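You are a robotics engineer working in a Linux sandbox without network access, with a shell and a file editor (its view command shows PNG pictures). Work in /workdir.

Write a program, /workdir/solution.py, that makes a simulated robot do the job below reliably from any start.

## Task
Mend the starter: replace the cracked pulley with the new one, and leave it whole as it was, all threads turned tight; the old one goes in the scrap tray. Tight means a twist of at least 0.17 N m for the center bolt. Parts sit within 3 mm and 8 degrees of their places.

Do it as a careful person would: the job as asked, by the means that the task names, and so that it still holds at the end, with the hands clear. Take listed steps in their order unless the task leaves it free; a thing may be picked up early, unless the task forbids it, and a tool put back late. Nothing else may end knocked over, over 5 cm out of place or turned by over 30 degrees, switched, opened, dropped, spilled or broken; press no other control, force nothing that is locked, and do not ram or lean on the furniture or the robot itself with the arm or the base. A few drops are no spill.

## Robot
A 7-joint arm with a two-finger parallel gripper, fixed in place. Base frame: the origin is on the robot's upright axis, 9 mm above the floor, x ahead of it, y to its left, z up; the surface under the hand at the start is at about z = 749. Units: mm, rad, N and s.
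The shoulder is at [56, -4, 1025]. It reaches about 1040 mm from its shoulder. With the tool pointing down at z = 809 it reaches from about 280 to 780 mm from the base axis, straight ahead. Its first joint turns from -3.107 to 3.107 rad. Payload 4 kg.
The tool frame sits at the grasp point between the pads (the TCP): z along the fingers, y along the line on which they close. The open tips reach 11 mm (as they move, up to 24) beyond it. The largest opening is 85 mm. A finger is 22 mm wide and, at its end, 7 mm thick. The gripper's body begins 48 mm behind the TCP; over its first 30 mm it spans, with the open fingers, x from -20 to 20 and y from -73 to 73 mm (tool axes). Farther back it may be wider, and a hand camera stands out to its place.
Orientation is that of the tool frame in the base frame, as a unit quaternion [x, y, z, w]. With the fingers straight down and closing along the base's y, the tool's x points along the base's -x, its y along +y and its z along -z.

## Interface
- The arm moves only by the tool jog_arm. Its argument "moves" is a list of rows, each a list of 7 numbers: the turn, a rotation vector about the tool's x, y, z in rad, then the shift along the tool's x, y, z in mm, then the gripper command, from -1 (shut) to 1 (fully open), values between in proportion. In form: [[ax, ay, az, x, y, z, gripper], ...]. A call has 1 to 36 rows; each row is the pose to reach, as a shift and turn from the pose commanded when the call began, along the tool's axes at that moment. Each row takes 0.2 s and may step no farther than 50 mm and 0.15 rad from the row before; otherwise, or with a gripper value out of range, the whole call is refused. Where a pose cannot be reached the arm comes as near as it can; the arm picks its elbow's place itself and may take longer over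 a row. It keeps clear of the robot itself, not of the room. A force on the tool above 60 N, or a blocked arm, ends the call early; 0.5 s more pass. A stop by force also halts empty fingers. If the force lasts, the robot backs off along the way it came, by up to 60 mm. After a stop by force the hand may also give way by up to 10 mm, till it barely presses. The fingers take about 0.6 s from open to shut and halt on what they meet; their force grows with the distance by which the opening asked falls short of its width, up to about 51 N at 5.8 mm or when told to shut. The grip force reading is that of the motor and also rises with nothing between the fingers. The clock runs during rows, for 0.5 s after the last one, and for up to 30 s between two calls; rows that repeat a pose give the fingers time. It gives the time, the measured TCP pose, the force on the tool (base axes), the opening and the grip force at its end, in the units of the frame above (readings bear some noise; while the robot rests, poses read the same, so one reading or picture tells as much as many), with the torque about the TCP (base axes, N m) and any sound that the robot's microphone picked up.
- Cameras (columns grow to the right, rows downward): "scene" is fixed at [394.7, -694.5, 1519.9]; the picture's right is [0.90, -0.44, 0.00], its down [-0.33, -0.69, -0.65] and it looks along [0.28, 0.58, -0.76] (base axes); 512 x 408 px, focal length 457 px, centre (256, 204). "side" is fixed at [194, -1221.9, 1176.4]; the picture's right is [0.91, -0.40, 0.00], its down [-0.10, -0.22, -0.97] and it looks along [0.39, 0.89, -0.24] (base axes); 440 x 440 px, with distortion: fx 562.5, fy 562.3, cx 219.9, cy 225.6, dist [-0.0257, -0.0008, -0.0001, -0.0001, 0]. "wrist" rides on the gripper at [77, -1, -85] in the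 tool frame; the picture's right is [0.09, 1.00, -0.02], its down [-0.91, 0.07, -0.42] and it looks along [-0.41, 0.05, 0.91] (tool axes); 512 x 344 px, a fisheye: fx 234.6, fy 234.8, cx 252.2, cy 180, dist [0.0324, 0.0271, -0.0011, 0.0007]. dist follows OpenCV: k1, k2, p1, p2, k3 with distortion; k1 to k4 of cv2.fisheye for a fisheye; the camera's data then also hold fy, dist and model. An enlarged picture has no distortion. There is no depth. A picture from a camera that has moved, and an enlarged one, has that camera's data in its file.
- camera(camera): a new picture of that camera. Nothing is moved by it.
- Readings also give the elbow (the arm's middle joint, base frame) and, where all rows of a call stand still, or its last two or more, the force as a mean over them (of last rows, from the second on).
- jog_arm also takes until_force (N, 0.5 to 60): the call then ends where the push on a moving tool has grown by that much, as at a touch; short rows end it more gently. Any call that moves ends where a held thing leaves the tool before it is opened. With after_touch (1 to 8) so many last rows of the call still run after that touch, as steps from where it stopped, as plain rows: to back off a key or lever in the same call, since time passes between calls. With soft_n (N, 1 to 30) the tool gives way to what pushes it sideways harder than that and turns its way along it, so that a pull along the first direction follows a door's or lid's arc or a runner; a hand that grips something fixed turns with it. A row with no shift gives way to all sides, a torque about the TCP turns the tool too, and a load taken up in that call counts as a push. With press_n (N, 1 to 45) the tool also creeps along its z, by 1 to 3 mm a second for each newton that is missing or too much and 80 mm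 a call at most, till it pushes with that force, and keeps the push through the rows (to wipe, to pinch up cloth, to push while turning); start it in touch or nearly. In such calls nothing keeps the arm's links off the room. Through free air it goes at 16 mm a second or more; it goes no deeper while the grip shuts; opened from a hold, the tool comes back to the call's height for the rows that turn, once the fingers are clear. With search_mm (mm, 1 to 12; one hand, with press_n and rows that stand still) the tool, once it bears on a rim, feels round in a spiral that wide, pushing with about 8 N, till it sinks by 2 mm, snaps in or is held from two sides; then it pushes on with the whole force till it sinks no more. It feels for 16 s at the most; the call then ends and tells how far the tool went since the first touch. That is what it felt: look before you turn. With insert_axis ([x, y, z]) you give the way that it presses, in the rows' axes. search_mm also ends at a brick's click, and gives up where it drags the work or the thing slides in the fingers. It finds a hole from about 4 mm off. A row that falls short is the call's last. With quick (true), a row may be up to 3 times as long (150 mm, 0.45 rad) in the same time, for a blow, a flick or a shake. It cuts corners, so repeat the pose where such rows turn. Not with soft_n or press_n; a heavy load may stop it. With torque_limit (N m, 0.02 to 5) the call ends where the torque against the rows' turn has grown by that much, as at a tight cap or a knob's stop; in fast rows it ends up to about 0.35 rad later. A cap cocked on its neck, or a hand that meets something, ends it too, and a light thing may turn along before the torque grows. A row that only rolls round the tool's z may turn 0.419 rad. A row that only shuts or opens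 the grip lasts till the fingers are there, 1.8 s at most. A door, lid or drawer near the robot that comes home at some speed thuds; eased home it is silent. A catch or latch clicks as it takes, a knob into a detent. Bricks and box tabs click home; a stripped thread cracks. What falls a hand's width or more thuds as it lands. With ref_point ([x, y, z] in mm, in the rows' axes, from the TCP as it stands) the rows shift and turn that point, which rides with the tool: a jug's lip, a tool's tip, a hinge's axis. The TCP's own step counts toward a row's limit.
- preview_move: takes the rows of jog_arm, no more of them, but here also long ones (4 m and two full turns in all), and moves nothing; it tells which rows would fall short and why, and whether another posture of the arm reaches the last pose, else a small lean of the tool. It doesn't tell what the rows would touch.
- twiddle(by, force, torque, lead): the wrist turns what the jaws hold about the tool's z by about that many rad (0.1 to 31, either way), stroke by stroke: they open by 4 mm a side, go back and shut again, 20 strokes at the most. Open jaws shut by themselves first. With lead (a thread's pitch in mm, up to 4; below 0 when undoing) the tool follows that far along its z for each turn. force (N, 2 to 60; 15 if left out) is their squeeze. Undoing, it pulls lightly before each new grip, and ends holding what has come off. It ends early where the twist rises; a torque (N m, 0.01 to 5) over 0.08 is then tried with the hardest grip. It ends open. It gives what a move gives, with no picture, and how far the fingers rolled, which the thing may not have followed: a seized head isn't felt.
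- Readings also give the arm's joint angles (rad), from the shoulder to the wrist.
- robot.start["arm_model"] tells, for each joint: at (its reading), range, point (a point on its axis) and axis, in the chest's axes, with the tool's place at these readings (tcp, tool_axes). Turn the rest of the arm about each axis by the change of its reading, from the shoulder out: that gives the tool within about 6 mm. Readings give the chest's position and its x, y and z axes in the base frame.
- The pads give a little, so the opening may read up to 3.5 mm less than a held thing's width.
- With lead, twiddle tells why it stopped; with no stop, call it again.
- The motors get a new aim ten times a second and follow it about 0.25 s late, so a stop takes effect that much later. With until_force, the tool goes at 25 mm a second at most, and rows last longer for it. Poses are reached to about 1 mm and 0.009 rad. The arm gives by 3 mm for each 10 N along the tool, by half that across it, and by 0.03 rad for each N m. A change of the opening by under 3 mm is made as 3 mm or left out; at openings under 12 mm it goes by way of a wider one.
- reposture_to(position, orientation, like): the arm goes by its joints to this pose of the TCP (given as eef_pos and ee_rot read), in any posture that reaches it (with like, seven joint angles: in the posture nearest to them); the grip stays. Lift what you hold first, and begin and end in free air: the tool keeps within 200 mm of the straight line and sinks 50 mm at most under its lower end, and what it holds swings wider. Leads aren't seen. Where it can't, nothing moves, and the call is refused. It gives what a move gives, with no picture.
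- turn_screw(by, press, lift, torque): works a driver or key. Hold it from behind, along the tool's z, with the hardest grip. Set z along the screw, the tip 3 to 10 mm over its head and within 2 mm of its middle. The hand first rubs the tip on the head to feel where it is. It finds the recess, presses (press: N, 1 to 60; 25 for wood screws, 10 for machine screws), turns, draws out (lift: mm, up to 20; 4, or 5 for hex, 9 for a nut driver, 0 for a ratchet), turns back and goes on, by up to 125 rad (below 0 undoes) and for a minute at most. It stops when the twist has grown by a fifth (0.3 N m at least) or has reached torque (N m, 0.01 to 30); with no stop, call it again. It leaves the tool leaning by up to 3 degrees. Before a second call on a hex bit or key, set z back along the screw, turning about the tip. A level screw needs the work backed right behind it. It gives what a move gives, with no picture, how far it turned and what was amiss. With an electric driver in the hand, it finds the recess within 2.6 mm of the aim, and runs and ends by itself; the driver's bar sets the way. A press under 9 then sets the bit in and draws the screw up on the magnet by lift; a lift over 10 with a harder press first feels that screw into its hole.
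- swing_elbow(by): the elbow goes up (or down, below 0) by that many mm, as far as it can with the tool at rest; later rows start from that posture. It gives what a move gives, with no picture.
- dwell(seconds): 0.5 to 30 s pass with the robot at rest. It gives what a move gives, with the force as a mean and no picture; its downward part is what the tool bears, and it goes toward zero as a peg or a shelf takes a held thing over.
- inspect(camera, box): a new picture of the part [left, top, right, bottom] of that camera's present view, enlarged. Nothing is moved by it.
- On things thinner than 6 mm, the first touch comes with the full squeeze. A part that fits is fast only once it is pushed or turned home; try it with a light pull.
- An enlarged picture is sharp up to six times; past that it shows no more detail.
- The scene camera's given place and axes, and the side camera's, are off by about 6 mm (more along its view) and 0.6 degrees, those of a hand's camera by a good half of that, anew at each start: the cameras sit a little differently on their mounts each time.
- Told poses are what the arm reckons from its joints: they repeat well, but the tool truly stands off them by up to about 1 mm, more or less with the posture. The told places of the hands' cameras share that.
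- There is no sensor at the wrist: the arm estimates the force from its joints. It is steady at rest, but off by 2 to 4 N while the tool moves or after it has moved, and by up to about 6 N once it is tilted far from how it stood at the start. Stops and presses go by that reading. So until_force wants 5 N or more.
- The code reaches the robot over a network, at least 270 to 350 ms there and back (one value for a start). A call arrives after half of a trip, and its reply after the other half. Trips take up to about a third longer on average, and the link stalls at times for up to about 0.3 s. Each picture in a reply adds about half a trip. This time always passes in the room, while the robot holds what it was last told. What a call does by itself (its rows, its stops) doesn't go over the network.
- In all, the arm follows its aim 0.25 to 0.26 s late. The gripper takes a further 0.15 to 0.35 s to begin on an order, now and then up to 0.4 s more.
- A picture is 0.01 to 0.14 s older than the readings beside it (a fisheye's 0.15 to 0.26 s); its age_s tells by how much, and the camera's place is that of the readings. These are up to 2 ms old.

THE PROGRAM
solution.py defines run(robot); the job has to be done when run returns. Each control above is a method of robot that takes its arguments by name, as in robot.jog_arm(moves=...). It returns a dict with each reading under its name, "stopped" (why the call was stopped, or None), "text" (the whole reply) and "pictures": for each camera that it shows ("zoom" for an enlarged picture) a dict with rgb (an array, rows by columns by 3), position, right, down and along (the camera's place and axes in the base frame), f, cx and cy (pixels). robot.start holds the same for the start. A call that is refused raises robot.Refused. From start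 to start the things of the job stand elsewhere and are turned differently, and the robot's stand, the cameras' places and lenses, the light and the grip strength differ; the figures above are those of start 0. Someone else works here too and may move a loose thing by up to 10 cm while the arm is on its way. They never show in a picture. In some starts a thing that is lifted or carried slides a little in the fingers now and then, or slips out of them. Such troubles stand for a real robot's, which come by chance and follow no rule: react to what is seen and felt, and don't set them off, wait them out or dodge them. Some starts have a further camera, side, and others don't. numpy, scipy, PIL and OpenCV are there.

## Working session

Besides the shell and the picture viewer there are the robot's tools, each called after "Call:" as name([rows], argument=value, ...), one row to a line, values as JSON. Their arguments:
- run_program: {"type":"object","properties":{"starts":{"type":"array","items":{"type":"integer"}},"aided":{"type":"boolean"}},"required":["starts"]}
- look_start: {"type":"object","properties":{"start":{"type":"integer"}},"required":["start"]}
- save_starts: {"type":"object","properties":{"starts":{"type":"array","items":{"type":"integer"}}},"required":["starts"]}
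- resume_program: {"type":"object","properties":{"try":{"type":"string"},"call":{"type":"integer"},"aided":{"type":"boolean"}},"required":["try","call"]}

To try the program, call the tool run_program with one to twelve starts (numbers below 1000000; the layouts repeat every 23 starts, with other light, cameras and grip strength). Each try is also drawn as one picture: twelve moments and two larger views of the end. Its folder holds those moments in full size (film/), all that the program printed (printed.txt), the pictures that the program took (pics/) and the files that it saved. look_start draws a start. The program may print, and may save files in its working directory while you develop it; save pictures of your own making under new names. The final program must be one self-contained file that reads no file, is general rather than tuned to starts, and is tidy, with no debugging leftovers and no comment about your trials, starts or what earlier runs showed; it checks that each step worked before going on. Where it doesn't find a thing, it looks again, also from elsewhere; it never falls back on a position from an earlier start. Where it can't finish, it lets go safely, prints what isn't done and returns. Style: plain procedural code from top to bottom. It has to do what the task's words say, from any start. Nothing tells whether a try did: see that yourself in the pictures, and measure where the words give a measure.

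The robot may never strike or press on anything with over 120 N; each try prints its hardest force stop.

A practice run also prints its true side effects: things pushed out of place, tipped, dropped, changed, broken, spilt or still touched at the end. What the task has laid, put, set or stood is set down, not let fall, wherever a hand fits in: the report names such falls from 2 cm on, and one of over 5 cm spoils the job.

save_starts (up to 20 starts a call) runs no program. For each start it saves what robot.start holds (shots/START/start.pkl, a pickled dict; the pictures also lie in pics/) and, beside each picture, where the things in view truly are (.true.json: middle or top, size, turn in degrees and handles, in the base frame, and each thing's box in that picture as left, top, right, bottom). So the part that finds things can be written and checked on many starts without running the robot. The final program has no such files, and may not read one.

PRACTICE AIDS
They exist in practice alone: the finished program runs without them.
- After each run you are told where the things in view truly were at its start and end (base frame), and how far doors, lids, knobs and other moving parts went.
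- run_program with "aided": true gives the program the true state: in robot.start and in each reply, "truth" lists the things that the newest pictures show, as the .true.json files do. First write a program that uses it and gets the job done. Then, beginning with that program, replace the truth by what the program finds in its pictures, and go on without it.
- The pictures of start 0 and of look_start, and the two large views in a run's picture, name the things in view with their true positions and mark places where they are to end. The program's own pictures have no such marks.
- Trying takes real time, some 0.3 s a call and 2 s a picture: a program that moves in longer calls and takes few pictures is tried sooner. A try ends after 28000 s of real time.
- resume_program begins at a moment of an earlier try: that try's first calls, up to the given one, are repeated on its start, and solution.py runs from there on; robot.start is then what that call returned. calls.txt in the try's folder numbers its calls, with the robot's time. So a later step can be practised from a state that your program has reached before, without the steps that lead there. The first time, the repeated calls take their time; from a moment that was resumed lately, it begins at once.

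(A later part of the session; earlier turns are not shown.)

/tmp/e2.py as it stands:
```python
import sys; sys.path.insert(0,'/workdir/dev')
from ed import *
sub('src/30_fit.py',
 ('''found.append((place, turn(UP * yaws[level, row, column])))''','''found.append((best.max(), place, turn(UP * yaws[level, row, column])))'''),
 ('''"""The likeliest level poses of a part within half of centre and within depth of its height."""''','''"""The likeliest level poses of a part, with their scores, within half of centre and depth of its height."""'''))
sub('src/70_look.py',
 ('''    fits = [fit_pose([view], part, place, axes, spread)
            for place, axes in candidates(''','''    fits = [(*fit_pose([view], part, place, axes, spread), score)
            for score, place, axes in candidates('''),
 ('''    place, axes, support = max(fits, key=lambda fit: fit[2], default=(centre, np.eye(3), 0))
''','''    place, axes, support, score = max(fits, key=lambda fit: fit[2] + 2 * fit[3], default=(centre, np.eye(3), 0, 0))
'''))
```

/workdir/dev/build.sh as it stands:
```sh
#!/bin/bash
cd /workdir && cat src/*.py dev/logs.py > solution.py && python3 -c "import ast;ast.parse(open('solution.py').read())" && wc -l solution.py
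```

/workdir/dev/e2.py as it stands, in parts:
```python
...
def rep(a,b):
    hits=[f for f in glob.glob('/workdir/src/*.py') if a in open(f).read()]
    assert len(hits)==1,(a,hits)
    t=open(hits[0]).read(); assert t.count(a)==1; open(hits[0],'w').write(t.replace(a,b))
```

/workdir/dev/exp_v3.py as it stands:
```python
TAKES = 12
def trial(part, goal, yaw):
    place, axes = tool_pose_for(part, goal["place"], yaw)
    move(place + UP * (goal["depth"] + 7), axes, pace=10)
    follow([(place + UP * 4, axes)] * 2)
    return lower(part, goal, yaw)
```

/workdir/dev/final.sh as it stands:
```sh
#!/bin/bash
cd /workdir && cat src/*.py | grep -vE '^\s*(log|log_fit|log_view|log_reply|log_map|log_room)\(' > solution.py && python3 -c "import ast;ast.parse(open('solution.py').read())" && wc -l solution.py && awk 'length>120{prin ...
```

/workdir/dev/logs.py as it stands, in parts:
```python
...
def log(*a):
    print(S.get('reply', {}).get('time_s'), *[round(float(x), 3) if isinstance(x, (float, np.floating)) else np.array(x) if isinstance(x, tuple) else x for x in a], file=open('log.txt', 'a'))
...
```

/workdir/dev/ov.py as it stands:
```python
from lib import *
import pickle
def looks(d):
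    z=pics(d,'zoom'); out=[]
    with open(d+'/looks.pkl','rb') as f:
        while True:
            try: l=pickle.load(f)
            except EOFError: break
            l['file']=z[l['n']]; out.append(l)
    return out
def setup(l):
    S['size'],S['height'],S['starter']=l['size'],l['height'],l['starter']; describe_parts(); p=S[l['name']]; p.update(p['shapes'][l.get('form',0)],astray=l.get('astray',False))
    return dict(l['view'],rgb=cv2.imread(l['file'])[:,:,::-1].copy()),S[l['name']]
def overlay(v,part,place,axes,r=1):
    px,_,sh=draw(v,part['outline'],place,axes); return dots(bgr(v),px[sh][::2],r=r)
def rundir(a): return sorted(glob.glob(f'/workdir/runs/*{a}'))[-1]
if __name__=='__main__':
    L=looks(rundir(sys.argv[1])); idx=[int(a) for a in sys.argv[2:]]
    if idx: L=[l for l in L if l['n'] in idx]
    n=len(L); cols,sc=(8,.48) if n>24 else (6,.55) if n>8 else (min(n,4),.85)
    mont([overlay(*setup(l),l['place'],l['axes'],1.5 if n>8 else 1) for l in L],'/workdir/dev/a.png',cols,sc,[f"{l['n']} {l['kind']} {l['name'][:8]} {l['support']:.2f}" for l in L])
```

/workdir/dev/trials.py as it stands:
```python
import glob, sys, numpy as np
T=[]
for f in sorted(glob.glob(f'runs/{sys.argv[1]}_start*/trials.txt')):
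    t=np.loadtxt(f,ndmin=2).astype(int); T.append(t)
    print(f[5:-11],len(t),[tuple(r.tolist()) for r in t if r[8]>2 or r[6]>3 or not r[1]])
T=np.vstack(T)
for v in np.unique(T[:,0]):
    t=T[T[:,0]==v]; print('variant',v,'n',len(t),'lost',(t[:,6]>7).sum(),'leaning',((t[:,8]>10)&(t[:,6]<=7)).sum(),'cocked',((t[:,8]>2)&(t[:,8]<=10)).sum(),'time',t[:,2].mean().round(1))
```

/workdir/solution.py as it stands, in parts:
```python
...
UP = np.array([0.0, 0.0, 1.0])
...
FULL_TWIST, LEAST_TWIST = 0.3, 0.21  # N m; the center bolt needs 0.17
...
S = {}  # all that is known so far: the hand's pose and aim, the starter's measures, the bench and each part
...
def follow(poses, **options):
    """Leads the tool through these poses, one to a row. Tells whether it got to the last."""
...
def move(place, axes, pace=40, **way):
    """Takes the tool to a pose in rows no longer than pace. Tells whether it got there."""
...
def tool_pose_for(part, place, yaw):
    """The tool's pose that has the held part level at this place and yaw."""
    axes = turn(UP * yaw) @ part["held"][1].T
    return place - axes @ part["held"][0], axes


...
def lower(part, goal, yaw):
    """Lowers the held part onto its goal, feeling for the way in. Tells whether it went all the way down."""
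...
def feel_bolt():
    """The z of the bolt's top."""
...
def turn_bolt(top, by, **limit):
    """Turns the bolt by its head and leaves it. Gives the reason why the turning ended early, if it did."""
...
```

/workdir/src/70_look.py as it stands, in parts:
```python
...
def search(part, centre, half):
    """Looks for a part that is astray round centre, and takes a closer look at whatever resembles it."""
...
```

```bash
cd /workdir && cat dev/e2.py && python3 - <<'E'
import sys; sys.path.insert(0,'dev')
from e2 import rep
rep('''        if "come off" in turn_bolt(top, -31):
            return
''','''        reason = turn_bolt(top, -31)
        if "come off" in reason:
            return
        if "too hard" in reason:
            turn_bolt(feel_bolt(), 6, torque=LEAST_TWIST)  # one that binds is worked to and fro
''')
E
dev/build.sh && cat dev/exp_head.py dev/exp_v3.py >> solution.py; awk '$1<960' runs/040_start156/log.txt | grep -E "bolt top|rolled|STUCK|come off" | cut -c1-200
```

```text
import glob
def rep(a,b):
    hits=[f for f in glob.glob('/workdir/src/*.py') if a in open(f).read()]
    assert len(hits)==1,(a,hits)
    t=open(hits[0]).read(); assert t.count(a)==1; open(hits[0],'w').write(t.replace(a,b))
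1430 solution.py
107.8 bolt top 75.969
187.5   note ['fingers rolled: -15.708', 'strokes: 6'] [592.9, -311.2, 853.7] 22.8
203.2 bolt top 78.979
276.8   note ['fingers rolled: -12.915', 'strokes: 5'] [592.9, -311.3, 855.6] 21.7
292.2 bolt top 81.586
363.3   note ['fingers rolled: -12.915', 'strokes: 5', 'stopped: it has come off its thread and is still held'] [592.2, -311.6, 862.8] 15.7
392.5 STUCK
407.5 bolt top 83.684
443.9   note ['fingers rolled: -5.952', 'strokes: 4', 'stopped: it has come off its thread and is still held'] [588.4, -309.1, 863.0] 15.0
```

Call:
run_program(starts=[156,146,1025], aided=true)

```text
start 156: the program ran to its end; ended at 1309 s after 573 calls; force stops 0; side effects: none; picture: runs/041_start156/film.png
truly, at the start (base frame, mm): new pulley middle [532.0, -497.0, 770.0], turned -175.0 degrees; starter pawl middle [599.0, -277.0, 801.0], turned 76.0 degrees; pawl retainer middle [593.0, -311.0, 815.0], turned -104.0 degrees; center bolt middle [593.0, -311.0, 819.0], turned -104.0 degrees; cracked pulley middle [593.0, -311.0, 794.0], turned -104.0 degrees; scrap tray top [656.0, 14.0, 760.0], turned -116.0 degrees; chain lube can middle [340.0, -324.0, 840.0], turned 7.0 degrees
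truly, at the end (base frame, mm): new pulley middle [532.0, -497.0, 770.0], turned -175.0 degrees; starter pawl middle [588.0, -345.0, 801.0], turned -104.0 degrees; starter pawl middle [599.0, -277.0, 801.0], turned 76.0 degrees; pawl retainer middle [594.0, -311.0, 815.0], turned 124.0 degrees; center bolt middle [593.0, -311.0, 827.0], turned -120.0 degrees; cracked pulley middle [593.0, -311.0, 794.0], turned -104.0 degrees; scrap tray top [656.0, 14.0, 760.0], turned -116.0 degrees; chain lube can middle [340.0, -324.0, 840.0], turned 7.0 degrees; leaflet middle [861.0, -452.0, 883.0], turned -110.0 degrees; scrap tray middle [656.0, 14.0, 766.0], turned -116.0 degrees
caught
caught

start 146: the program ran to its end; ended at 618 s after 208 calls; force stops 0; side effects: none; picture: runs/041_start146/film.png
truly, at the start (base frame, mm): new pulley middle [675.0, 22.0, 676.0], turned 31.0 degrees; starter pawl middle [688.0, -300.0, 704.0], turned -88.0 degrees; starter pawl middle [681.0, -236.0, 704.0], turned 92.0 degrees; pawl retainer middle [685.0, -268.0, 718.0], turned -88.0 degrees; center bolt middle [685.0, -268.0, 722.0], turned -88.0 degrees; cracked pulley middle [685.0, -268.0, 699.0], turned -88.0 degrees; scrap tray top [625.0, -461.0, 667.0], turned -76.0 degrees; kitchen roll middle [353.0, -609.0, 770.0], turned -161.0 degrees
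truly, at the end (base frame, mm): new pulley middle [675.0, 22.0, 676.0], turned 31.0 degrees; starter pawl middle [688.0, -300.0, 704.0], turned -88.0 degrees; starter pawl middle [681.0, -237.0, 704.0], turned 92.0 degrees; pawl retainer middle [685.0, -269.0, 718.0], turned 42.0 degrees; center bolt middle [626.0, -315.0, 677.0], turned -11.0 degrees; cracked pulley middle [685.0, -268.0, 699.0], turned -88.0 degrees; scrap tray top [625.0, -461.0, 667.0], turned -76.0 degrees; scrap tray middle [625.0, -461.0, 673.0], turned -76.0 degrees; leaflet middle [912.0, -373.0, 786.0], turned -87.0 degrees; spray can middle [570.0, -666.0, 755.0], turned 78.0 degrees

start 1025: the program ran to its end; ended at 1236 s after 563 calls; force stops 0; side effects: none; picture: runs/041_start1025/film.png
truly, at the start (base frame, mm): new pulley middle [680.0, -254.0, 794.0], turned 158.0 degrees; starter pawl middle [744.0, -116.0, 826.0], turned -79.0 degrees; starter pawl middle [724.0, -45.0, 826.0], turned 101.0 degrees; pawl retainer middle [734.0, -80.0, 841.0], turned -79.0 degrees; center bolt middle [734.0, -80.0, 845.0], turned -79.0 degrees; cracked pulley middle [734.0, -80.0, 819.0], turned -79.0 degrees; scrap tray top [699.0, 298.0, 783.0], turned -53.0 degrees; spray bottle middle [424.0, 141.0, 922.0], turned -168.0 degrees
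truly, at the end (base frame, mm): new pulley middle [680.0, -254.0, 794.0], turned 158.0 degrees; starter pawl middle [744.0, -116.0, 826.0], turned -79.0 degrees; starter pawl middle [724.0, -45.0, 826.0], turned 101.0 degrees; pawl retainer middle [734.0, -80.0, 841.0], turned 95.0 degrees; center bolt middle [734.0, -80.0, 854.0], turned -175.0 degrees; cracked pulley middle [734.0, -80.0, 819.0], turned -79.0 degrees; scrap tray top [699.0, 298.0, 783.0], turned -53.0 degrees; leaflet middle [999.0, -148.0, 920.0], turned -94.0 degrees; spray bottle middle [424.0, 141.0, 922.0], turned -168.0 degrees; scrap tray middle [699.0, 298.0, 790.0], turned -53.0 degrees
caught
caught
```

```bash
cd /workdir; python3 dev/trials.py 041; for s in 156 1025; do echo == $s; grep -E "bolt top|rolled|STUCK|come off" runs/041_start$s/log.txt | cut -c1-200; done; grep -n "too hard" src/*.py
```

```text
041_start1025 38 []
041_start146 11 [(0, 1, 7, 0, 20, 0, 4, 12, 28, 530), (0, 1, 7, 0, 19, 0, 75, -42, 105, 606)]
041_start156 37 []
variant 0 n 86 lost 1 leaning 1 cocked 0 time 7.0
== 156
107.8 bolt top 75.994
187.8   note ['fingers rolled: -15.708', 'strokes: 6'] [593.0, -310.9, 852.6] 22.0
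203.5 bolt top 79.08
277.4   note ['fingers rolled: -12.915', 'strokes: 5'] [592.9, -311.0, 852.8] 22.4
292.8 bolt top 81.587
363.6   note ['fingers rolled: -12.915', 'strokes: 5', 'stopped: it has come off its thread and is still held'] [592.7, -311.8, 863.5] 15.0
464.8 STUCK
476.7 bolt top 83.49
524.7   note ['fingers rolled: -2.478', 'strokes: 6', 'stopped: it turns too hard, or the strokes slip, at about 0.81 N m'] [593.9, -311.3, 857.9] 22.8
535.3 bolt top 83.585
560.8   note ['fingers rolled: 6.004', 'strokes: 3'] [593.2, -311.5, 856.5] 22.8
572.7 bolt top 82.281
604.5   note ['fingers rolled: -8.552', 'strokes: 3', 'stopped: it has come off its thread and is still held'] [592.6, -311.3, 862.1] 15.7
834.8 STUCK
847.0 bolt top 83.699
869.6   note ['fingers rolled: -4.73', 'strokes: 3', 'stopped: it has come off its thread and is still held'] [593.3, -312.2, 863.4] 15.7
== 1025
104.9 bolt top 79.808
183.2   note ['fingers rolled: -14.661', 'strokes: 6'] [734.6, -79.0, 880.0] 22.0
195.8 bolt top 82.811
268.9   note ['fingers rolled: -12.741', 'strokes: 5'] [734.3, -79.1, 882.2] 22.8
284.5 bolt top 85.087
357.9   note ['fingers rolled: -12.741', 'strokes: 5'] [734.7, -79.0, 882.9] 22.8
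373.2 bolt top 87.787
395.8   note ['fingers rolled: -3.316', 'strokes: 2', 'stopped: it has come off its thread and is still held'] [734.7, -79.7, 890.0] 14.4
495.7 STUCK
508.0 bolt top 88.278
520.1   note ['fingers rolled: -2.094', 'strokes: 2', 'stopped: it has come off its thread and is still held'] [734.2, -79.8, 890.3] 15.6
748.9 STUCK
761.4 bolt top 88.316
810.2   note ['fingers rolled: -7.697', 'strokes: 4', 'stopped: it has come off its thread and is still held'] [735.0, -78.9, 891.9] 15.9
src/80_steps.py:421:        if "too hard" in reason:
```

```bash
cd /workdir && for r in 032 033 034 035 036 037 038; do for s in 156 146 1025; do d=runs/${r}_start$s; [ -d $d ] && { echo -n "$d: "; ls $d | tr '\n' ' ' | sed 's/calls.txt film film.png//'; [ -f $d/trials.txt ] && { echo -n " n=$(wc -l < $d/trials.txt) last: "; tail -1 $d/trials.txt | cut -c1-100; } || echo; }; done; done; grep -E "levels" runs/041_start*/log.txt; cat runs/041_start146/trials.txt; awk '$1>515 && $1<620' runs/041_start146/log.txt | cut -c1-170
```

```text
runs/032_start146:  log.txt looks.pkl map.png pics printed.txt solution.py 
runs/032_start1025:  log.txt looks.pkl map.png pics printed.txt solution.py 
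runs/033_start156: bolt.pkl  log.txt looks.pkl map.png pics printed.txt solution.py 
runs/033_start1025: bolt.pkl  log.txt looks.pkl map.png pics printed.txt solution.py 
runs/034_start156: calls.txt drift.pkl film film.png log.txt looks.pkl map.png pics printed.txt solution.py 
runs/034_start1025: calls.txt drift.pkl film film.png log.txt looks.pkl map.png pics printed.txt solution.py 
runs/036_start156:  log.txt looks.pkl map.png pics printed.txt solution.py trials.txt  n=22 last: 0 1 6 181 -52 70 181 -52 70
runs/036_start146:  log.txt looks.pkl map.png pics printed.txt solution.py trials.txt  n=6 last: 1 1 28 1 18 0 34 4 180
runs/036_start1025:  log.txt looks.pkl map.png pics printed.txt solution.py trials.txt  n=17 last: 0 1 7 1 21 1 415 -55 70
runs/037_start156:  log.txt looks.pkl map.png pics printed.txt solution.py trials.txt  n=6 last: 2 1 35 1 3 0 1 8 0 784
runs/037_start146:  log.txt looks.pkl map.png pics printed.txt solution.py trials.txt  n=20 last: 2 1 34 1 3 0 1 9 0 1801
runs/037_start1025:  log.txt looks.pkl map.png pics printed.txt solution.py trials.txt  n=1 last: 2 1 35 1 2 0 1 9 0 450
runs/038_start156:  log.txt looks.pkl map.png pics printed.txt solution.py steps.txt trials.txt  n=5 last: 0 1 18 0 21 0 173 -55 70 514
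runs/038_start146:  log.txt looks.pkl map.png pics printed.txt solution.py steps.txt trials.txt  n=8 last: 0 1 20 5 26 85 5 7 85 756
runs/038_start1025:  log.txt looks.pkl map.png pics printed.txt solution.py steps.txt trials.txt  n=32 last: 0 1 21 2 21 1 1 9 0 1378
runs/041_start1025/log.txt:91.9 levels 835.609 778.592 1.016 1.045
runs/041_start146/log.txt:91.7 levels 712.322 662.807 0.883 0.914
runs/041_start156/log.txt:94.9 levels 809.48 755.309 0.966 0.989
0 1 7 1 19 0 0 8 0 447
0 1 7 1 20 0 0 8 0 458
0 1 7 0 19 0 0 8 0 469
0 1 7 0 20 0 0 8 0 480
0 1 7 1 19 1 0 8 0 520
0 1 7 0 20 0 4 12 28 530
0 1 7 0 20 1 0 8 0 541
0 1 7 0 20 0 0 8 0 552
0 1 7 1 19 0 0 8 0 585
0 1 7 0 19 0 0 8 0 596
0 1 7 0 19 0 75 -42 105 606
519.9 #16 held retainer [ 685.   -267.62  729.76] 110.0 0.2 sup 0.99 err [-0.   -0.62 -0.24]  tilt 1
519.9 shift [-0.02 -0.51  0.2 ] [ 0.01  0.11 -0.  ]
526.8 lowered [ 0.01 -0.4  -0.28] [-1.8, 0.1, 1.1]
530.5 #18 held retainer [ 684.39 -268.15  730.11] 109.6 0.2 sup 0.99 err [ 0.39 -0.15 -0.89]  tilt 0
530.5 shift [0.01 0.24 0.15] [-0.02  0.19  0.  ]
537.7 lowered [ 0.41  0.12 -0.33] [-1.9, 1.3, 0.6]
541.4 #20 held retainer [ 684.75 -268.15  729.77] 109.6 0.5 sup 0.95 err [-0.25 -0.15 -0.23]  tilt 1
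541.4 shift [-0.31 -0.12 -0.06] [-0.    0.18  0.  ]
548.7 lowered [ 0.28 -0.1  -0.26] [-0.9, 1.3, 0.1]
552.4 #22 held retainer [ 684.37 -267.99  730.06] 109.4 0.4 sup 0.98 err [ 0.37  0.01 -0.94]  tilt 0
552.4 shift [0.58 0.19 0.31] [-0.02  0.19  0.  ]
559.5 lowered [ 0.    0.   -0.58] [-2.1, 0.8, 0.3]
569.4 #24 see retainer [ 684.73 -267.75  710.78] 110.0 0.0 sup 0.96 err [-0.27 -0.75 -0.22]  tilt 0
569.4 grip 0.27 [0.   0.   3.59] 2.749 True 105.274 0 2.258
579.3 took retainer 32.6 32.552 [0.47 0.15 0.38]
585.1 #25 held retainer [ 684.48 -268.44  729.96] 129.0 0.0 sup 1.0 err [ 0.48 -0.44 -0.04]  tilt 0
585.1 shift [-0.02 -0.13  0.42] [ 0.05  0.1  -0.  ]
592.1 lowered [0.43 0.01 0.02] [-1.1, -0.7, -0.8]
596.0 #27 held retainer [ 684.18 -268.11  729.76] 129.5 0.0 sup 1.0 err [ 0.18 -1.11 -0.24]  tilt 0
596.0 shift [0.01 0.21 0.09] [ 0.03  0.02 -0.  ]
602.8 lowered [ 0.12 -0.35 -0.07] [-1.0, 0.2, 0.3]
606.5 #29 held retainer [ 684.67 -268.29  729.56] 129.5 0.1 sup 0.99 err [-0.33 -0.29 -0.44]  tilt 0
606.5 shift [ 0.1  -0.05  0.3 ] [ 0.03  0.1  -0.  ]
613.7 lowered [ 0.17  0.51 -0.27] [-1.9, 1.1, 1.0]
```

```bash
cd /workdir && python3 - <<'E'
import glob,re,numpy as np
D={}
for f in sorted(glob.glob('runs/0[23]*_start*/log.txt')):
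    for l in open(f):
        if ' levels ' in l:
            p=l.split(); D[int(re.search(r'start(\d+)',f).group(1))]=(float(p[-2]),float(p[-1]))
print(len(D)); print(' '.join(f"{k}:{v[0]:.2f}/{v[1]:.2f}" for k,v in sorted(D.items(),key=lambda kv:kv[1][0])))
for r in ('036','037'):
  print(r,[(f[14:-11],len(open(f).readlines()),sum(int(l.split()[8])>10 for l in open(f))) for f in sorted(glob.glob(f'runs/{r}_start*/trials.txt'))])
E
```

```text
42
160:0.86/0.91 114:0.87/0.91 146:0.89/0.92 123:0.89/0.92 154:0.90/0.94 116:0.91/0.94 119:0.91/0.93 142:0.91/0.93 162:0.91/0.94 127:0.94/0.97 150:0.94/0.96 158:0.96/1.08 112:0.96/1.08 156:0.97/0.99 148:0.97/0.99 111:0.98/1.00 143:0.98/1.04 157:0.98/1.00 152:0.98/1.01 120:0.98/1.03 129:0.98/1.01 118:0.99/1.02 115:0.99/1.02 161:0.99/1.02 155:1.01/1.03 1025:1.01/1.04 128:1.01/1.05 151:1.01/1.05 121:1.02/1.05 144:1.02/1.04 126:1.03/1.09 149:1.03/1.08 153:1.03/1.06 113:1.04/1.07 130:1.04/1.06 117:1.04/1.07 159:1.04/1.07 163:1.04/1.06 147:1.05/1.02 124:1.05/1.02 122:1.07/0.99 145:1.08/1.00
036 [('1025', 17, 2), ('115', 47, 0), ('146', 6, 1), ('155', 48, 0), ('156', 22, 1), ('157', 38, 9), ('158', 31, 1), ('160', 48, 0), ('161', 5, 3)]
037 [('1025', 1, 0), ('115', 21, 0), ('146', 20, 0), ('155', 36, 0), ('156', 6, 0), ('157', 35, 0), ('158', 36, 0), ('160', 36, 0), ('161', 36, 0)]
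```

```bash
cd /workdir && cat > dev/exp_v5.py <<'E'
TAKES = 10
def trial(part, goal, yaw):
    place, axes = tool_pose_for(part, goal["place"], yaw)
    move(place + UP * (goal["depth"] + 11), axes, pace=10)
    follow([(place + UP * 1.5, axes)] * 2)
    log("fast", S["tool"][0] - place, S["reply"]["ft_force"])
    return lower(part, goal, yaw)
E
dev/build.sh && cat dev/exp_head.py dev/exp_v5.py >> solution.py
```

```text
1430 solution.py
```

Call:
run_program(starts=[146,123,114,160,115,155,157,158,161], aided=true)

```text
start 146: the program crashed; ended at 1011 s after 389 calls; force stops 0; side effects: the hand isn't clear of rc bolt; picture: runs/042_start146/film.png
truly, at the start (base frame, mm): new pulley middle [675.0, 22.0, 676.0], turned 31.0 degrees; starter pawl middle [688.0, -300.0, 704.0], turned -88.0 degrees; starter pawl middle [681.0, -236.0, 704.0], turned 92.0 degrees; pawl retainer middle [685.0, -268.0, 718.0], turned -88.0 degrees; center bolt middle [685.0, -268.0, 722.0], turned -88.0 degrees; cracked pulley middle [685.0, -268.0, 699.0], turned -88.0 degrees; scrap tray top [625.0, -461.0, 667.0], turned -76.0 degrees; chain lube can middle [371.0, -379.0, 744.0], turned -108.0 degrees
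truly, at the end (base frame, mm): new pulley middle [675.0, 22.0, 676.0], turned 31.0 degrees; starter pawl middle [689.0, -300.0, 704.0], turned -89.0 degrees; starter pawl middle [682.0, -236.0, 704.0], turned 91.0 degrees; friction spring middle [685.0, -268.0, 717.0], turned -88.0 degrees; pawl retainer middle [682.0, -268.0, 718.0], turned 14.0 degrees; center bolt middle [657.0, -257.0, 723.0], turned 119.0 degrees; cracked pulley middle [685.0, -268.0, 699.0], turned -89.0 degrees; scrap tray top [625.0, -461.0, 667.0], turned -76.0 degrees; scrap tray middle [625.0, -461.0, 673.0], turned -76.0 degrees; leaflet middle [912.0, -373.0, 786.0], turned -87.0 degrees; chain lube can middle [371.0, -379.0, 744.0], turned -108.0 degrees; spray can middle [570.0, -666.0, 755.0], turned 78.0 degrees
caught
caught
caught
Traceback (most recent call last):
  File "solution.py", line 1450, in run
    if not take(part, lean, 12): print("caught"); loosen_bolt(); continue
                                                  ~~~~~~~~~~~^^
  File "solution.py", line 1270, in loosen_bolt
    top = feel_bolt()
  File "solution.py", line 1248, in feel_bolt
    raise RuntimeError("the center bolt is not in its hole")
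RuntimeError: the center bolt is not in its hole

start 123: the program ran to its end; ended at 513 s after 127 calls; force stops 0; side effects: the hand isn't clear of rc bolt; picture: runs/042_start123/film.png
truly, at the start (base frame, mm): new pulley middle [675.0, 22.0, 676.0], turned 31.0 degrees; starter pawl middle [688.0, -300.0, 704.0], turned -88.0 degrees; pawl retainer middle [685.0, -268.0, 718.0], turned -88.0 degrees; center bolt middle [685.0, -268.0, 722.0], turned -88.0 degrees; cracked pulley middle [685.0, -268.0, 699.0], turned -88.0 degrees; scrap tray top [625.0, -461.0, 667.0], turned -76.0 degrees; chain lube can middle [371.0, -379.0, 744.0], turned -108.0 degrees
truly, at the end (base frame, mm): new pulley middle [675.0, 22.0, 676.0], turned 31.0 degrees; starter pawl middle [688.0, -300.0, 704.0], turned -88.0 degrees; starter pawl middle [681.0, -236.0, 704.0], turned 92.0 degrees; pawl retainer middle [685.0, -269.0, 718.0], turned 150.0 degrees; center bolt middle [681.0, -274.0, 730.0], turned 11.0 degrees; cracked pulley middle [685.0, -268.0, 699.0], turned -88.0 degrees; scrap tray top [625.0, -461.0, 667.0], turned -76.0 degrees; scrap tray middle [625.0, -461.0, 673.0], turned -76.0 degrees; leaflet middle [912.0, -373.0, 786.0], turned -87.0 degrees; chain lube can middle [371.0, -379.0, 744.0], turned -108.0 degrees

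start 114: the program ran to its end; ended at 465 s after 158 calls; force stops 0; side effects: rc bolt on the floor; picture: runs/042_start114/film.png
truly, at the start (base frame, mm): new pulley middle [587.0, 110.0, 756.0], turned -10.0 degrees; starter pawl middle [657.0, -206.0, 784.0], turned -88.0 degrees; starter pawl middle [650.0, -143.0, 784.0], turned 92.0 degrees; pawl retainer middle [654.0, -175.0, 798.0], turned -88.0 degrees; center bolt middle [654.0, -175.0, 801.0], turned -88.0 degrees; cracked pulley middle [654.0, -175.0, 778.0], turned -88.0 degrees; scrap tray top [615.0, -427.0, 747.0], turned -68.0 degrees
truly, at the end (base frame, mm): new pulley middle [587.0, 110.0, 756.0], turned -10.0 degrees; starter pawl middle [657.0, -206.0, 784.0], turned -89.0 degrees; starter pawl middle [650.0, -143.0, 784.0], turned 92.0 degrees; pawl retainer middle [653.0, -174.0, 798.0], turned 164.0 degrees; center bolt middle [19.0, -354.0, 6.0], turned 36.0 degrees; cracked pulley middle [654.0, -174.0, 778.0], turned -88.0 degrees; scrap tray top [615.0, -427.0, 747.0], turned -68.0 degrees; leaflet middle [878.0, -169.0, 868.0], turned -100.0 degrees; scrap tray middle [615.0, -427.0, 753.0], turned -68.0 degrees

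start 160: the program ran to its end; ended at 1094 s after 520 calls; force stops 0; side effects: none; picture: runs/042_start160/film.png
truly, at the start (base frame, mm): new pulley middle [587.0, 110.0, 756.0], turned -10.0 degrees; starter pawl middle [657.0, -206.0, 784.0], turned -88.0 degrees; starter pawl middle [650.0, -143.0, 784.0], turned 92.0 degrees; pawl retainer middle [654.0, -175.0, 798.0], turned -88.0 degrees; center bolt middle [654.0, -175.0, 801.0], turned -88.0 degrees; cracked pulley middle [654.0, -175.0, 778.0], turned -88.0 degrees; scrap tray top [615.0, -427.0, 747.0], turned -68.0 degrees; scrap tray middle [615.0, -427.0, 753.0], turned -68.0 degrees
truly, at the end (base frame, mm): new pulley middle [587.0, 110.0, 756.0], turned -10.0 degrees; starter pawl middle [658.0, -206.0, 784.0], turned -88.0 degrees; starter pawl middle [650.0, -143.0, 784.0], turned 93.0 degrees; pawl retainer middle [654.0, -174.0, 798.0], turned -145.0 degrees; center bolt middle [654.0, -175.0, 808.0], turned -79.0 degrees; cracked pulley middle [654.0, -175.0, 778.0], turned -88.0 degrees; scrap tray top [615.0, -427.0, 747.0], turned -68.0 degrees; leaflet middle [878.0, -169.0, 868.0], turned -100.0 degrees; scrap tray middle [615.0, -427.0, 753.0], turned -68.0 degrees

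start 115: the program ran to its end; ended at 1039 s after 519 calls; force stops 0; side effects: none; picture: runs/042_start115/film.png
truly, at the start (base frame, mm): new pulley middle [638.0, -400.0, 764.0], turned 13.0 degrees; starter pawl middle [666.0, -261.0, 795.0], turned -93.0 degrees; starter pawl middle [665.0, -189.0, 795.0], turned 87.0 degrees; pawl retainer middle [665.0, -225.0, 810.0], turned -93.0 degrees; center bolt middle [665.0, -225.0, 814.0], turned -93.0 degrees; cracked pulley middle [665.0, -225.0, 789.0], turned -93.0 degrees; scrap tray top [683.0, 39.0, 753.0], turned -73.0 degrees; paint can middle [412.0, -184.0, 826.0], turned 20.0 degrees
truly, at the end (base frame, mm): new pulley middle [638.0, -400.0, 764.0], turned 13.0 degrees; starter pawl middle [666.0, -261.0, 795.0], turned -93.0 degrees; starter pawl middle [664.0, -189.0, 795.0], turned 87.0 degrees; pawl retainer middle [665.0, -224.0, 810.0], turned -8.0 degrees; center bolt middle [665.0, -225.0, 822.0], turned 22.0 degrees; cracked pulley middle [665.0, -225.0, 789.0], turned -93.0 degrees; scrap tray top [683.0, 39.0, 753.0], turned -73.0 degrees; paint can middle [412.0, -184.0, 826.0], turned 20.0 degrees; scrap tray middle [683.0, 39.0, 760.0], turned -73.0 degrees; leaflet middle [993.0, -155.0, 878.0], turned -90.0 degrees; brake fluid bottle middle [410.0, 58.0, 859.0], turned -39.0 degrees

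start 155: the program ran to its end; ended at 1043 s after 518 calls; force stops 0; side effects: none; picture: runs/042_start155/film.png
truly, at the start (base frame, mm): new pulley middle [735.0, 136.0, 693.0], turned 136.0 degrees; starter pawl middle [727.0, -230.0, 725.0], turned -80.0 degrees; starter pawl middle [710.0, -160.0, 725.0], turned 100.0 degrees; pawl retainer middle [718.0, -195.0, 740.0], turned -80.0 degrees; center bolt middle [718.0, -195.0, 744.0], turned -80.0 degrees; cracked pulley middle [718.0, -195.0, 718.0], turned -80.0 degrees; scrap tray top [474.0, -330.0, 682.0], turned -108.0 degrees; scrap tray middle [474.0, -330.0, 689.0], turned -108.0 degrees
truly, at the end (base frame, mm): new pulley middle [735.0, 136.0, 693.0], turned 136.0 degrees; starter pawl middle [727.0, -230.0, 725.0], turned -80.0 degrees; starter pawl middle [710.0, -160.0, 725.0], turned 100.0 degrees; pawl retainer middle [718.0, -194.0, 740.0], turned -166.0 degrees; center bolt middle [718.0, -195.0, 752.0], turned 164.0 degrees; cracked pulley middle [718.0, -195.0, 718.0], turned -80.0 degrees; scrap tray top [474.0, -330.0, 682.0], turned -108.0 degrees; leaflet middle [1000.0, -222.0, 803.0], turned -88.0 degrees; scrap tray middle [474.0, -330.0, 689.0], turned -108.0 degrees

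start 157: the program ran to its end; ended at 1111 s after 474 calls; force stops 1, the hardest at 78 N; side effects: none; picture: runs/042_start157/film.png
truly, at the start (base frame, mm): new pulley middle [679.0, -387.0, 764.0], turned -180.0 degrees; starter pawl middle [671.0, -258.0, 795.0], turned -84.0 degrees; pawl retainer middle [665.0, -223.0, 809.0], turned -84.0 degrees; center bolt middle [665.0, -223.0, 814.0], turned -84.0 degrees; cracked pulley middle [665.0, -223.0, 788.0], turned -84.0 degrees; scrap tray top [580.0, 5.0, 753.0], turned -109.0 degrees; paint can middle [399.0, -251.0, 825.0], turned 0.0 degrees
truly, at the end (base frame, mm): new pulley middle [679.0, -387.0, 764.0], turned -180.0 degrees; starter pawl middle [672.0, -258.0, 795.0], turned -84.0 degrees; starter pawl middle [658.0, -189.0, 795.0], turned 97.0 degrees; pawl retainer middle [642.0, -221.0, 814.0], turned 135.0 degrees; center bolt middle [751.0, 60.0, 757.0], turned 116.0 degrees; cracked pulley middle [665.0, -223.0, 788.0], turned -83.0 degrees; scrap tray top [580.0, 5.0, 753.0], turned -109.0 degrees; leaflet middle [903.0, -166.0, 876.0], turned -94.0 degrees; scrap tray middle [580.0, 5.0, 760.0], turned -109.0 degrees; paint can middle [399.0, -251.0, 825.0], turned 0.0 degrees
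caught
caught

start 158: the program ran to its end; ended at 998 s after 495 calls; force stops 0; side effects: none; picture: runs/042_start158/film.png
truly, at the start (base frame, mm): new pulley middle [272.0, -670.0, 818.0], turned -154.0 degrees; starter pawl middle [386.0, -567.0, 848.0], turned -148.0 degrees; starter pawl middle [447.0, -521.0, 848.0], turned 32.0 degrees; pawl retainer middle [417.0, -544.0, 863.0], turned -148.0 degrees; center bolt middle [417.0, -544.0, 867.0], turned -148.0 degrees; cracked pulley middle [417.0, -544.0, 842.0], turned -148.0 degrees; scrap tray top [615.0, -353.0, 807.0], turned -168.0 degrees
truly, at the end (base frame, mm): new pulley middle [272.0, -670.0, 818.0], turned -154.0 degrees; starter pawl middle [386.0, -567.0, 848.0], turned -148.0 degrees; starter pawl middle [447.0, -521.0, 848.0], turned 32.0 degrees; pawl retainer middle [417.0, -543.0, 863.0], turned 54.0 degrees; center bolt middle [417.0, -544.0, 874.0], turned -126.0 degrees; cracked pulley middle [417.0, -544.0, 842.0], turned -148.0 degrees; scrap tray top [615.0, -353.0, 807.0], turned -168.0 degrees; scrap tray middle [615.0, -353.0, 814.0], turned -168.0 degrees; leaflet middle [553.0, -875.0, 940.0], turned -149.0 degrees
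caught

start 161: the program ran to its end; ended at 1057 s after 519 calls; force stops 0; side effects: none; picture: runs/042_start161/film.png
truly, at the start (base frame, mm): new pulley middle [638.0, -400.0, 764.0], turned 13.0 degrees; starter pawl middle [666.0, -261.0, 795.0], turned -93.0 degrees; pawl retainer middle [665.0, -225.0, 810.0], turned -93.0 degrees; center bolt middle [665.0, -225.0, 814.0], turned -93.0 degrees; cracked pulley middle [665.0, -225.0, 789.0], turned -93.0 degrees; scrap tray top [683.0, 38.0, 753.0], turned -73.0 degrees; paint can middle [411.0, -184.0, 826.0], turned 20.0 degrees; brake fluid bottle middle [410.0, 58.0, 859.0], turned -39.0 degrees; scrap tray middle [683.0, 38.0, 760.0], turned -73.0 degrees
truly, at the end (base frame, mm): new pulley middle [638.0, -400.0, 764.0], turned 13.0 degrees; starter pawl middle [666.0, -261.0, 795.0], turned -93.0 degrees; starter pawl middle [664.0, -189.0, 795.0], turned 87.0 degrees; pawl retainer middle [665.0, -225.0, 810.0], turned -113.0 degrees; center bolt middle [665.0, -225.0, 822.0], turned -84.0 degrees; cracked pulley middle [665.0, -225.0, 789.0], turned -93.0 degrees; scrap tray top [683.0, 38.0, 753.0], turned -73.0 degrees; paint can middle [411.0, -184.0, 826.0], turned 20.0 degrees; scrap tray middle [683.0, 38.0, 760.0], turned -73.0 degrees; leaflet middle [993.0, -156.0, 878.0], turned -90.0 degrees; brake fluid bottle middle [410.0, 58.0, 859.0], turned -39.0 degrees
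```

```bash
cd /workdir; python3 dev/trials.py 042; for s in 146 157; do echo == $s; awk '$1>420' runs/042_start$s/log.txt | grep -E "bolt top|rolled|STUCK|come off|stopped" | grep -v "touch" | cut -c1-200 | tail -12; done
```

```text
042_start114 8 [(0, 0, 7, 1, 20, 0, 659, -795, 105, 454)]
042_start115 40 []
042_start123 4 [(0, 1, 7, 2, 20, 0, 7, 13, 57, 502)]
042_start146 18 []
042_start155 40 []
042_start157 29 [(0, 0, 8, 1, 21, 1, 296, -52, 70, 1099)]
042_start158 36 []
042_start160 36 []
042_start161 40 []
variant 0 n 251 lost 2 leaning 1 cocked 0 time 6.8
== 146
517.1 STUCK
533.0 bolt top 78.516
547.8   note ['fingers rolled: -4.538', 'strokes: 2', 'stopped: it has come off its thread and is still held'] [684.3, -268.2, 766.2] 13.9
726.0 STUCK
738.2 bolt top 78.495
760.8   note ['fingers rolled: -4.904', 'strokes: 3', 'stopped: it has come off its thread and is still held'] [684.2, -268.3, 765.3] 12.2
1011.3 bolt top 61.516
== 157
793.3 STUCK
809.1 bolt top 84.076
833.3   note ['fingers rolled: -4.538', 'strokes: 2', 'stopped: it has come off its thread and is still held'] [663.8, -223.3, 854.6] 14.8
927.1 STUCK
941.1 bolt top 83.803
966.4   note ['fingers rolled: -0.192', 'strokes: 3', 'stopped: it turns too hard, or the strokes slip, at about 1.51 N m'] [664.3, -223.3, 848.7] 19.2
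978.3 bolt top 83.894
1014.0   note ['fingers rolled: 6.004', 'strokes: 4'] [664.3, -223.5, 848.7] 20.5
1026.5 bolt top 82.69
1056.8   note ['fingers rolled: -6.981', 'strokes: 3', 'stopped: it has come off its thread and is still held'] [664.5, -224.1, 855.7] 14.5
1103.3   note ['stops so far: 1, the hardest at 78 N', 'stopped in row 2: the force on the tool passed its limit at 78 N (the readings are from after the stop); the commanded pose is now the measured 
```

```bash
cd /workdir && cp dev/final_029.py solution.py; cat dev/drops.py; ls runs | cut -c1-3 | uniq -c | tr '\n' ';'; head -c 1500 runs/029_start1025/calls.txt; grep -h -i -E "left the|slip|thud|fell" runs/0[12]*/calls.txt | cut -c1-200 | head
```

```text
import sys
from ov import *
exec(open('/workdir/dev/logs.py').read().split('def log_fit')[0].split('def log_view')[1].split('\n',2)[2])
for d in sorted(glob.glob(f'/workdir/runs/{sys.argv[1]}_*')):
    T={l['n']:l for l in looks(d)}; lines=open(d+'/log.txt').read().split('\n'); out=[]
    for i,l in enumerate(lines):
        if ' DROP ' in l or 'left the tool' in l:
            nx=[x for x in lines[i:] if ' #' in x]
            if not nx: continue
            k=T[int(nx[0].split()[1][1:])]; ts=[t for t in k['truth'] if t['name']==NAMES[k['name']] and 'centre' in t]
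            if ts:
                t=max(ts,key=lambda t:t['tilt']-span(t['centre'],k['args'][0] if k['args'] else k['place'])/10)
                out.append(f"{k['name'][:3]} {' '.join(l.split()[2:4])[:9]}>r{span(t['centre'],k['starter']):.0f} z{t['foot_top_z'][0]-k['starter'][2]:.0f} t{t['tilt']}")
    print(d.split('start')[1],'; '.join(out))
      1 003;      1 004;      1 005;      1 006;      1 007;      3 008;     12 009;      8 010;      2 011;      2 012;      1 013;     12 014;     12 015;     12 016;     12 017;      3 018;     10 019;     12 020;      9 021;      8 022;      1 023;     10 024;     12 025;     12 026;      1 027;      4 028;     12 029;      1 030;      1 031;      3 032;     10 033;      4 034;      1 035;      9 036;      9 037;      3 038;      3 039;      3 040;      3 041;      9 042;1 2.5 s jog_arm
2 10.9 s reposture_to
3 12.3 s jog_arm
4 12.7 s camera
5 16.1 s jog_arm
6 16.5 s camera
7 19.9 s jog_arm
8 20.3 s camera
9 28.2 s jog_arm
10 28.6 s camera
11 29.1 s inspect
12 35.0 s jog_arm
13 35.3 s camera
14 35.9 s inspect
15 40.0 s jog_arm
16 42.3 s jog_arm
17 44.6 s jog_arm
18 44.9 s inspect
19 50.1 s jog_arm
20 51.5 s jog_arm
21 51.9 s inspect
22 57.1 s jog_arm
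23 58.5 s jog_arm
24 58.9 s inspect
25 64.0 s jog_arm
26 65.5 s jog_arm
27 65.8 s inspect
28 71.0 s jog_arm
29 72.4 s jog_arm
30 75.9 s jog_arm
31 77.7 s jog_arm
32 79.2 s jog_arm
33 80.7 s jog_arm
34 82.9 s jog_arm
35 84.8 s jog_arm
36 88.4 s jog_arm
37 90.3 s jog_arm
38 91.8 s jog_arm
39 94.4 s jog_arm
40 96.6 s jog_arm
41 98.1 s jog_arm
42 101.1 s jog_arm
43 103.0 s jog_arm
44 104.4 s jog_arm
45 106.1 s jog_arm
46 107.5 s jog_arm
47 182.6 s twiddle
48 184.2 s jog_arm
49 186.1 s jog_arm
50 187.5 s jog_arm
51 189.0 s jog_arm
52 192.0 s jog_arm
53 193.8 s jog_arm
54 195.3 s jog_arm
55 196.7 s jog_arm
56 198.2 s jog_arm
57 268.1 s twiddle
58 269.5 s jog_arm
59 271.4 s jog_arm
60 276.3 s jog_arm
61 277.7 s jog_arm
62 280.4 s jog_arm
63 282.2 s jog_arm
64 283.7 s jog_arm
65 285.3 s jog_arm
66 286.8 s jog_arm
67 357.2 s twiddle
68 358.6 s jog_arm
69 360.6 s jog_arm
70 365.5 s jog_arm
71 366.9 s jog_arm
72 369.4 s jog_arm
73 371.2 s jog_arm
74 372.7 s jog_arm
75 374.2 s jog_arm
76 375.6 s jog_arm
77 395.1 s twiddle
78 396.8 s jog_arm
79 398.2 s jog_arm
80 400.1 s jog_arm
81 404.1 s jog_arm
82 405.6 s j
```

```bash
cd /workdir; md5sum solution.py; python3 - <<'E'
import glob,re,collections
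n=0;k=0;rows=[];takes=0
for d in sorted(glob.glob('runs/0*_start*')):
    r=int(d[5:8])
    if r<9: continue
    try: L=open(d+'/log.txt').read().split('\n')
    except: continue
    n+=1; last=None; c=0; ev=[]
    for l in L:
        m=re.match(r'([\d.]+) took (\D+?) \d',l)
        if m: last=(m.group(2),float(m.group(1))); c+=1
        if 'left the' in l and last: ev.append((c,last[0],round(float(l.split()[0])-last[1])))
    takes+=c
    if ev: rows.append((d[5:],ev))
print(n,takes,len(rows))
for r in rows: print(r)
E
grep -h -oE "stopped[^']{0,70}" runs/0[0-2]*/log.txt | sed -E 's/[0-9.]+/N/g' | sort | uniq -c | sort -rn | head -14; grep -h -oE "'(sound|heard)[^']*'" runs/0*/log.txt | sort | uniq -c
```

```text
aafa065b6c0db0f6740206004a7a6b35  solution.py
169 1942 20
('015_start2', [(1, 'retainer', 5)])
('015_start3', [(4, 'new pulley', 2)])
('015_start5', [(1, 'retainer', 2), (9, 'retainer', 5)])
('016_start103', [(3, 'old pulley', 6)])
('017_start114', [(4, 'second pawl', 8)])
('019_start121', [(2, 'spring', 56), (2, 'spring', 81)])
('019_start122', [(2, 'spring', 62), (2, 'spring', 90), (2, 'spring', 130), (2, 'spring', 188), (2, 'spring', 216), (2, 'spring', 280), (2, 'spring', 343)])
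('019_start124', [(7, 'first pawl', 6), (15, 'first pawl', 4)])
('019_start126', [(19, 'first pawl', 59)])
('019_start127', [(21, 'second pawl', 2)])
('021_start127', [(3, 'spring', 12), (7, 'second pawl', 12)])
('022_start142', [(8, 'new pulley', 2)])
('024_start119', [(8, 'new pulley', 4)])
('024_start120', [(9, 'spring', 8)])
('025_start143', [(11, 'old pulley', 6)])
('025_start148', [(11, 'old pulley', 4)])
('025_start152', [(8, 'first pawl', 7), (9, 'first pawl', 8)])
('033_start157', [(5, 'retainer', 22)])
('033_start162', [(6, 'retainer', 4)])
('042_start114', [(2, 'retainer', 42), (2, 'retainer', 43)])
    106 stopped: it has come off its thread and is still held
     75 stopped: the twist at the wrist rose to the torque asked for
     51 stopped in row N: the force on the tool changed by as much as was ask
     33 stopped in row N: it sank and bears again, or is held from two sides; the co
     21 stopped in row N: the held thing left the tool; the commanded pose is now the
      9 stopped in row N: the force on the tool changed by as much as was aske
      7 stopped in row N: the held thing left the tool; the commanded pose is now th
      6 stopped in row N: the force on the tool changed by as much as was asked; the
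      3 stopped in row N: the force on the tool changed by as much as was asked; the 
      2 stopped: the grip shut on nothing
      2 stopped in row N: the arm was blocked (forearm on something outside); the com
      8 'heard: thud'
```

```bash
cd /workdir && dev/final.sh; diff dev/final_029.py solution.py; python3 -m pyflakes solution.py 2>/dev/null; grep -nE "open\(|truth|DEV|pickle|imwrite|__import__" solution.py; cp solution.py dev/final_043.py; rm -rf dev/src_043; cp -r src dev/src_043; md5sum solution.py; cat dev/sum.py
```

```text
1369 solution.py
1062c1062
<     if holding(part) and slide(UP * 8, 2, until_force=pull):
---
>     if holding(part) and slide(UP * 18, 2, until_force=pull):
1093a1094,1096
>     searches, slack = ((0, 2, 3.5), 2) if goal["depth"] else ((0,), 7)
>     if part is S["retainer"] and goal["depth"]:
>         searches, slack = (0,), 3.5  # the bolt guides it, and the spring may hold it up a little
1095c1098
<     for search in (0, 2, 3.5) if goal["depth"] else (0,):
---
>     for search in searches:
1100c1103
<     down = holding(part) and S["tool"][0][2] < place[2] + (2 if goal["depth"] else 7)
---
>     down = holding(part) and S["tool"][0][2] < place[2] + slack
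1246c1249,1250
<         if "come off" in turn_bolt(top, -31):
---
>         reason = turn_bolt(top, -31)
>         if "come off" in reason:
1247a1252,1253
>         if "too hard" in reason:
>             turn_bolt(feel_bolt(), 6, torque=LEAST_TWIST)  # one that binds is worked to and fro
1253c1259
<     top, twist = feel_bolt(), FULL_TWIST
---
>     top, twist, down = feel_bolt(), FULL_TWIST, False
1257c1263
<         down = top < S["tight bolt top"] + 1
---
>         was_down, down = down, top < S["tight bolt top"] + 1
1261c1267
<         if down:
---
>         if was_down and down:
a38751b1f85d0cab3e7a12daf614995c  solution.py
import sys,glob,re,collections
for d in sorted(glob.glob(f'/workdir/runs/{sys.argv[1]}_*'),key=lambda d:int(d.split('start')[1])):
    L=open(d+'/log.txt').read().split('\n'); out=[]; part=''
    for l in L:
        w=l.split()
        if len(w)<2: continue
        nums=[float(x) for x in re.findall(r'-?\d+\.\d*',l)]
        if w[1]=='calibration': out.append(f'cal{w[2]}/{float(w[3]):.0f}')
        elif w[1]=='levels': out.append(f'h{w[4]} s{w[5]}')
        elif w[1]=='took': out.append('|'+w[2][:3]+('' if abs(nums[1]-nums[2])<1.2 else f'(W{nums[1]})'))
        elif w[1]=='lowered' and abs(nums[3])>1.2: out.append(f'L{nums[3]:.0f}')
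        elif w[1]=='pressed': out.append(f'p{w[2]}:{nums[3]:.0f}')
        elif w[1]=='bolt': pass
        elif w[1]=='note':
            if 'rolled' in l:
                if 'stopped' in l: out.append('off' if 'come off' in l else 'TIGHT' if 'torque asked' in l else l[l.index('stopped'):][:90])
                if 'sound' in l: out.append(l[l.index('sound'):][:50])
            elif 'first touch' not in l or 'sound' in l: out.append('<'+w[0]+l[l.index('[')+1:][:110]+'>')
        elif w[1][0]=='#':
            sup=float(w[w.index('sup')+1])
            if w[2]=='slid' and (not out or not out[-1].startswith(w[1]+'slid')): out.append(w[1]+'slid')
            elif sup<.6: out.append(f'{w[1]}{w[3][:3]}={sup}')
        elif w[1].isupper(): out.append(' '.join(w[1:])[:20] if w[1] not in ('SEARCH','TROUBLE') else w[1][:4])
    print(d.split('start')[1],open(d+'/printed.txt').read().strip().split(". Not done")[0].replace("The starter is mended and the cracked pulley lies in the scrap tray.","OK")[-90:],'::',' '.join(out))
```

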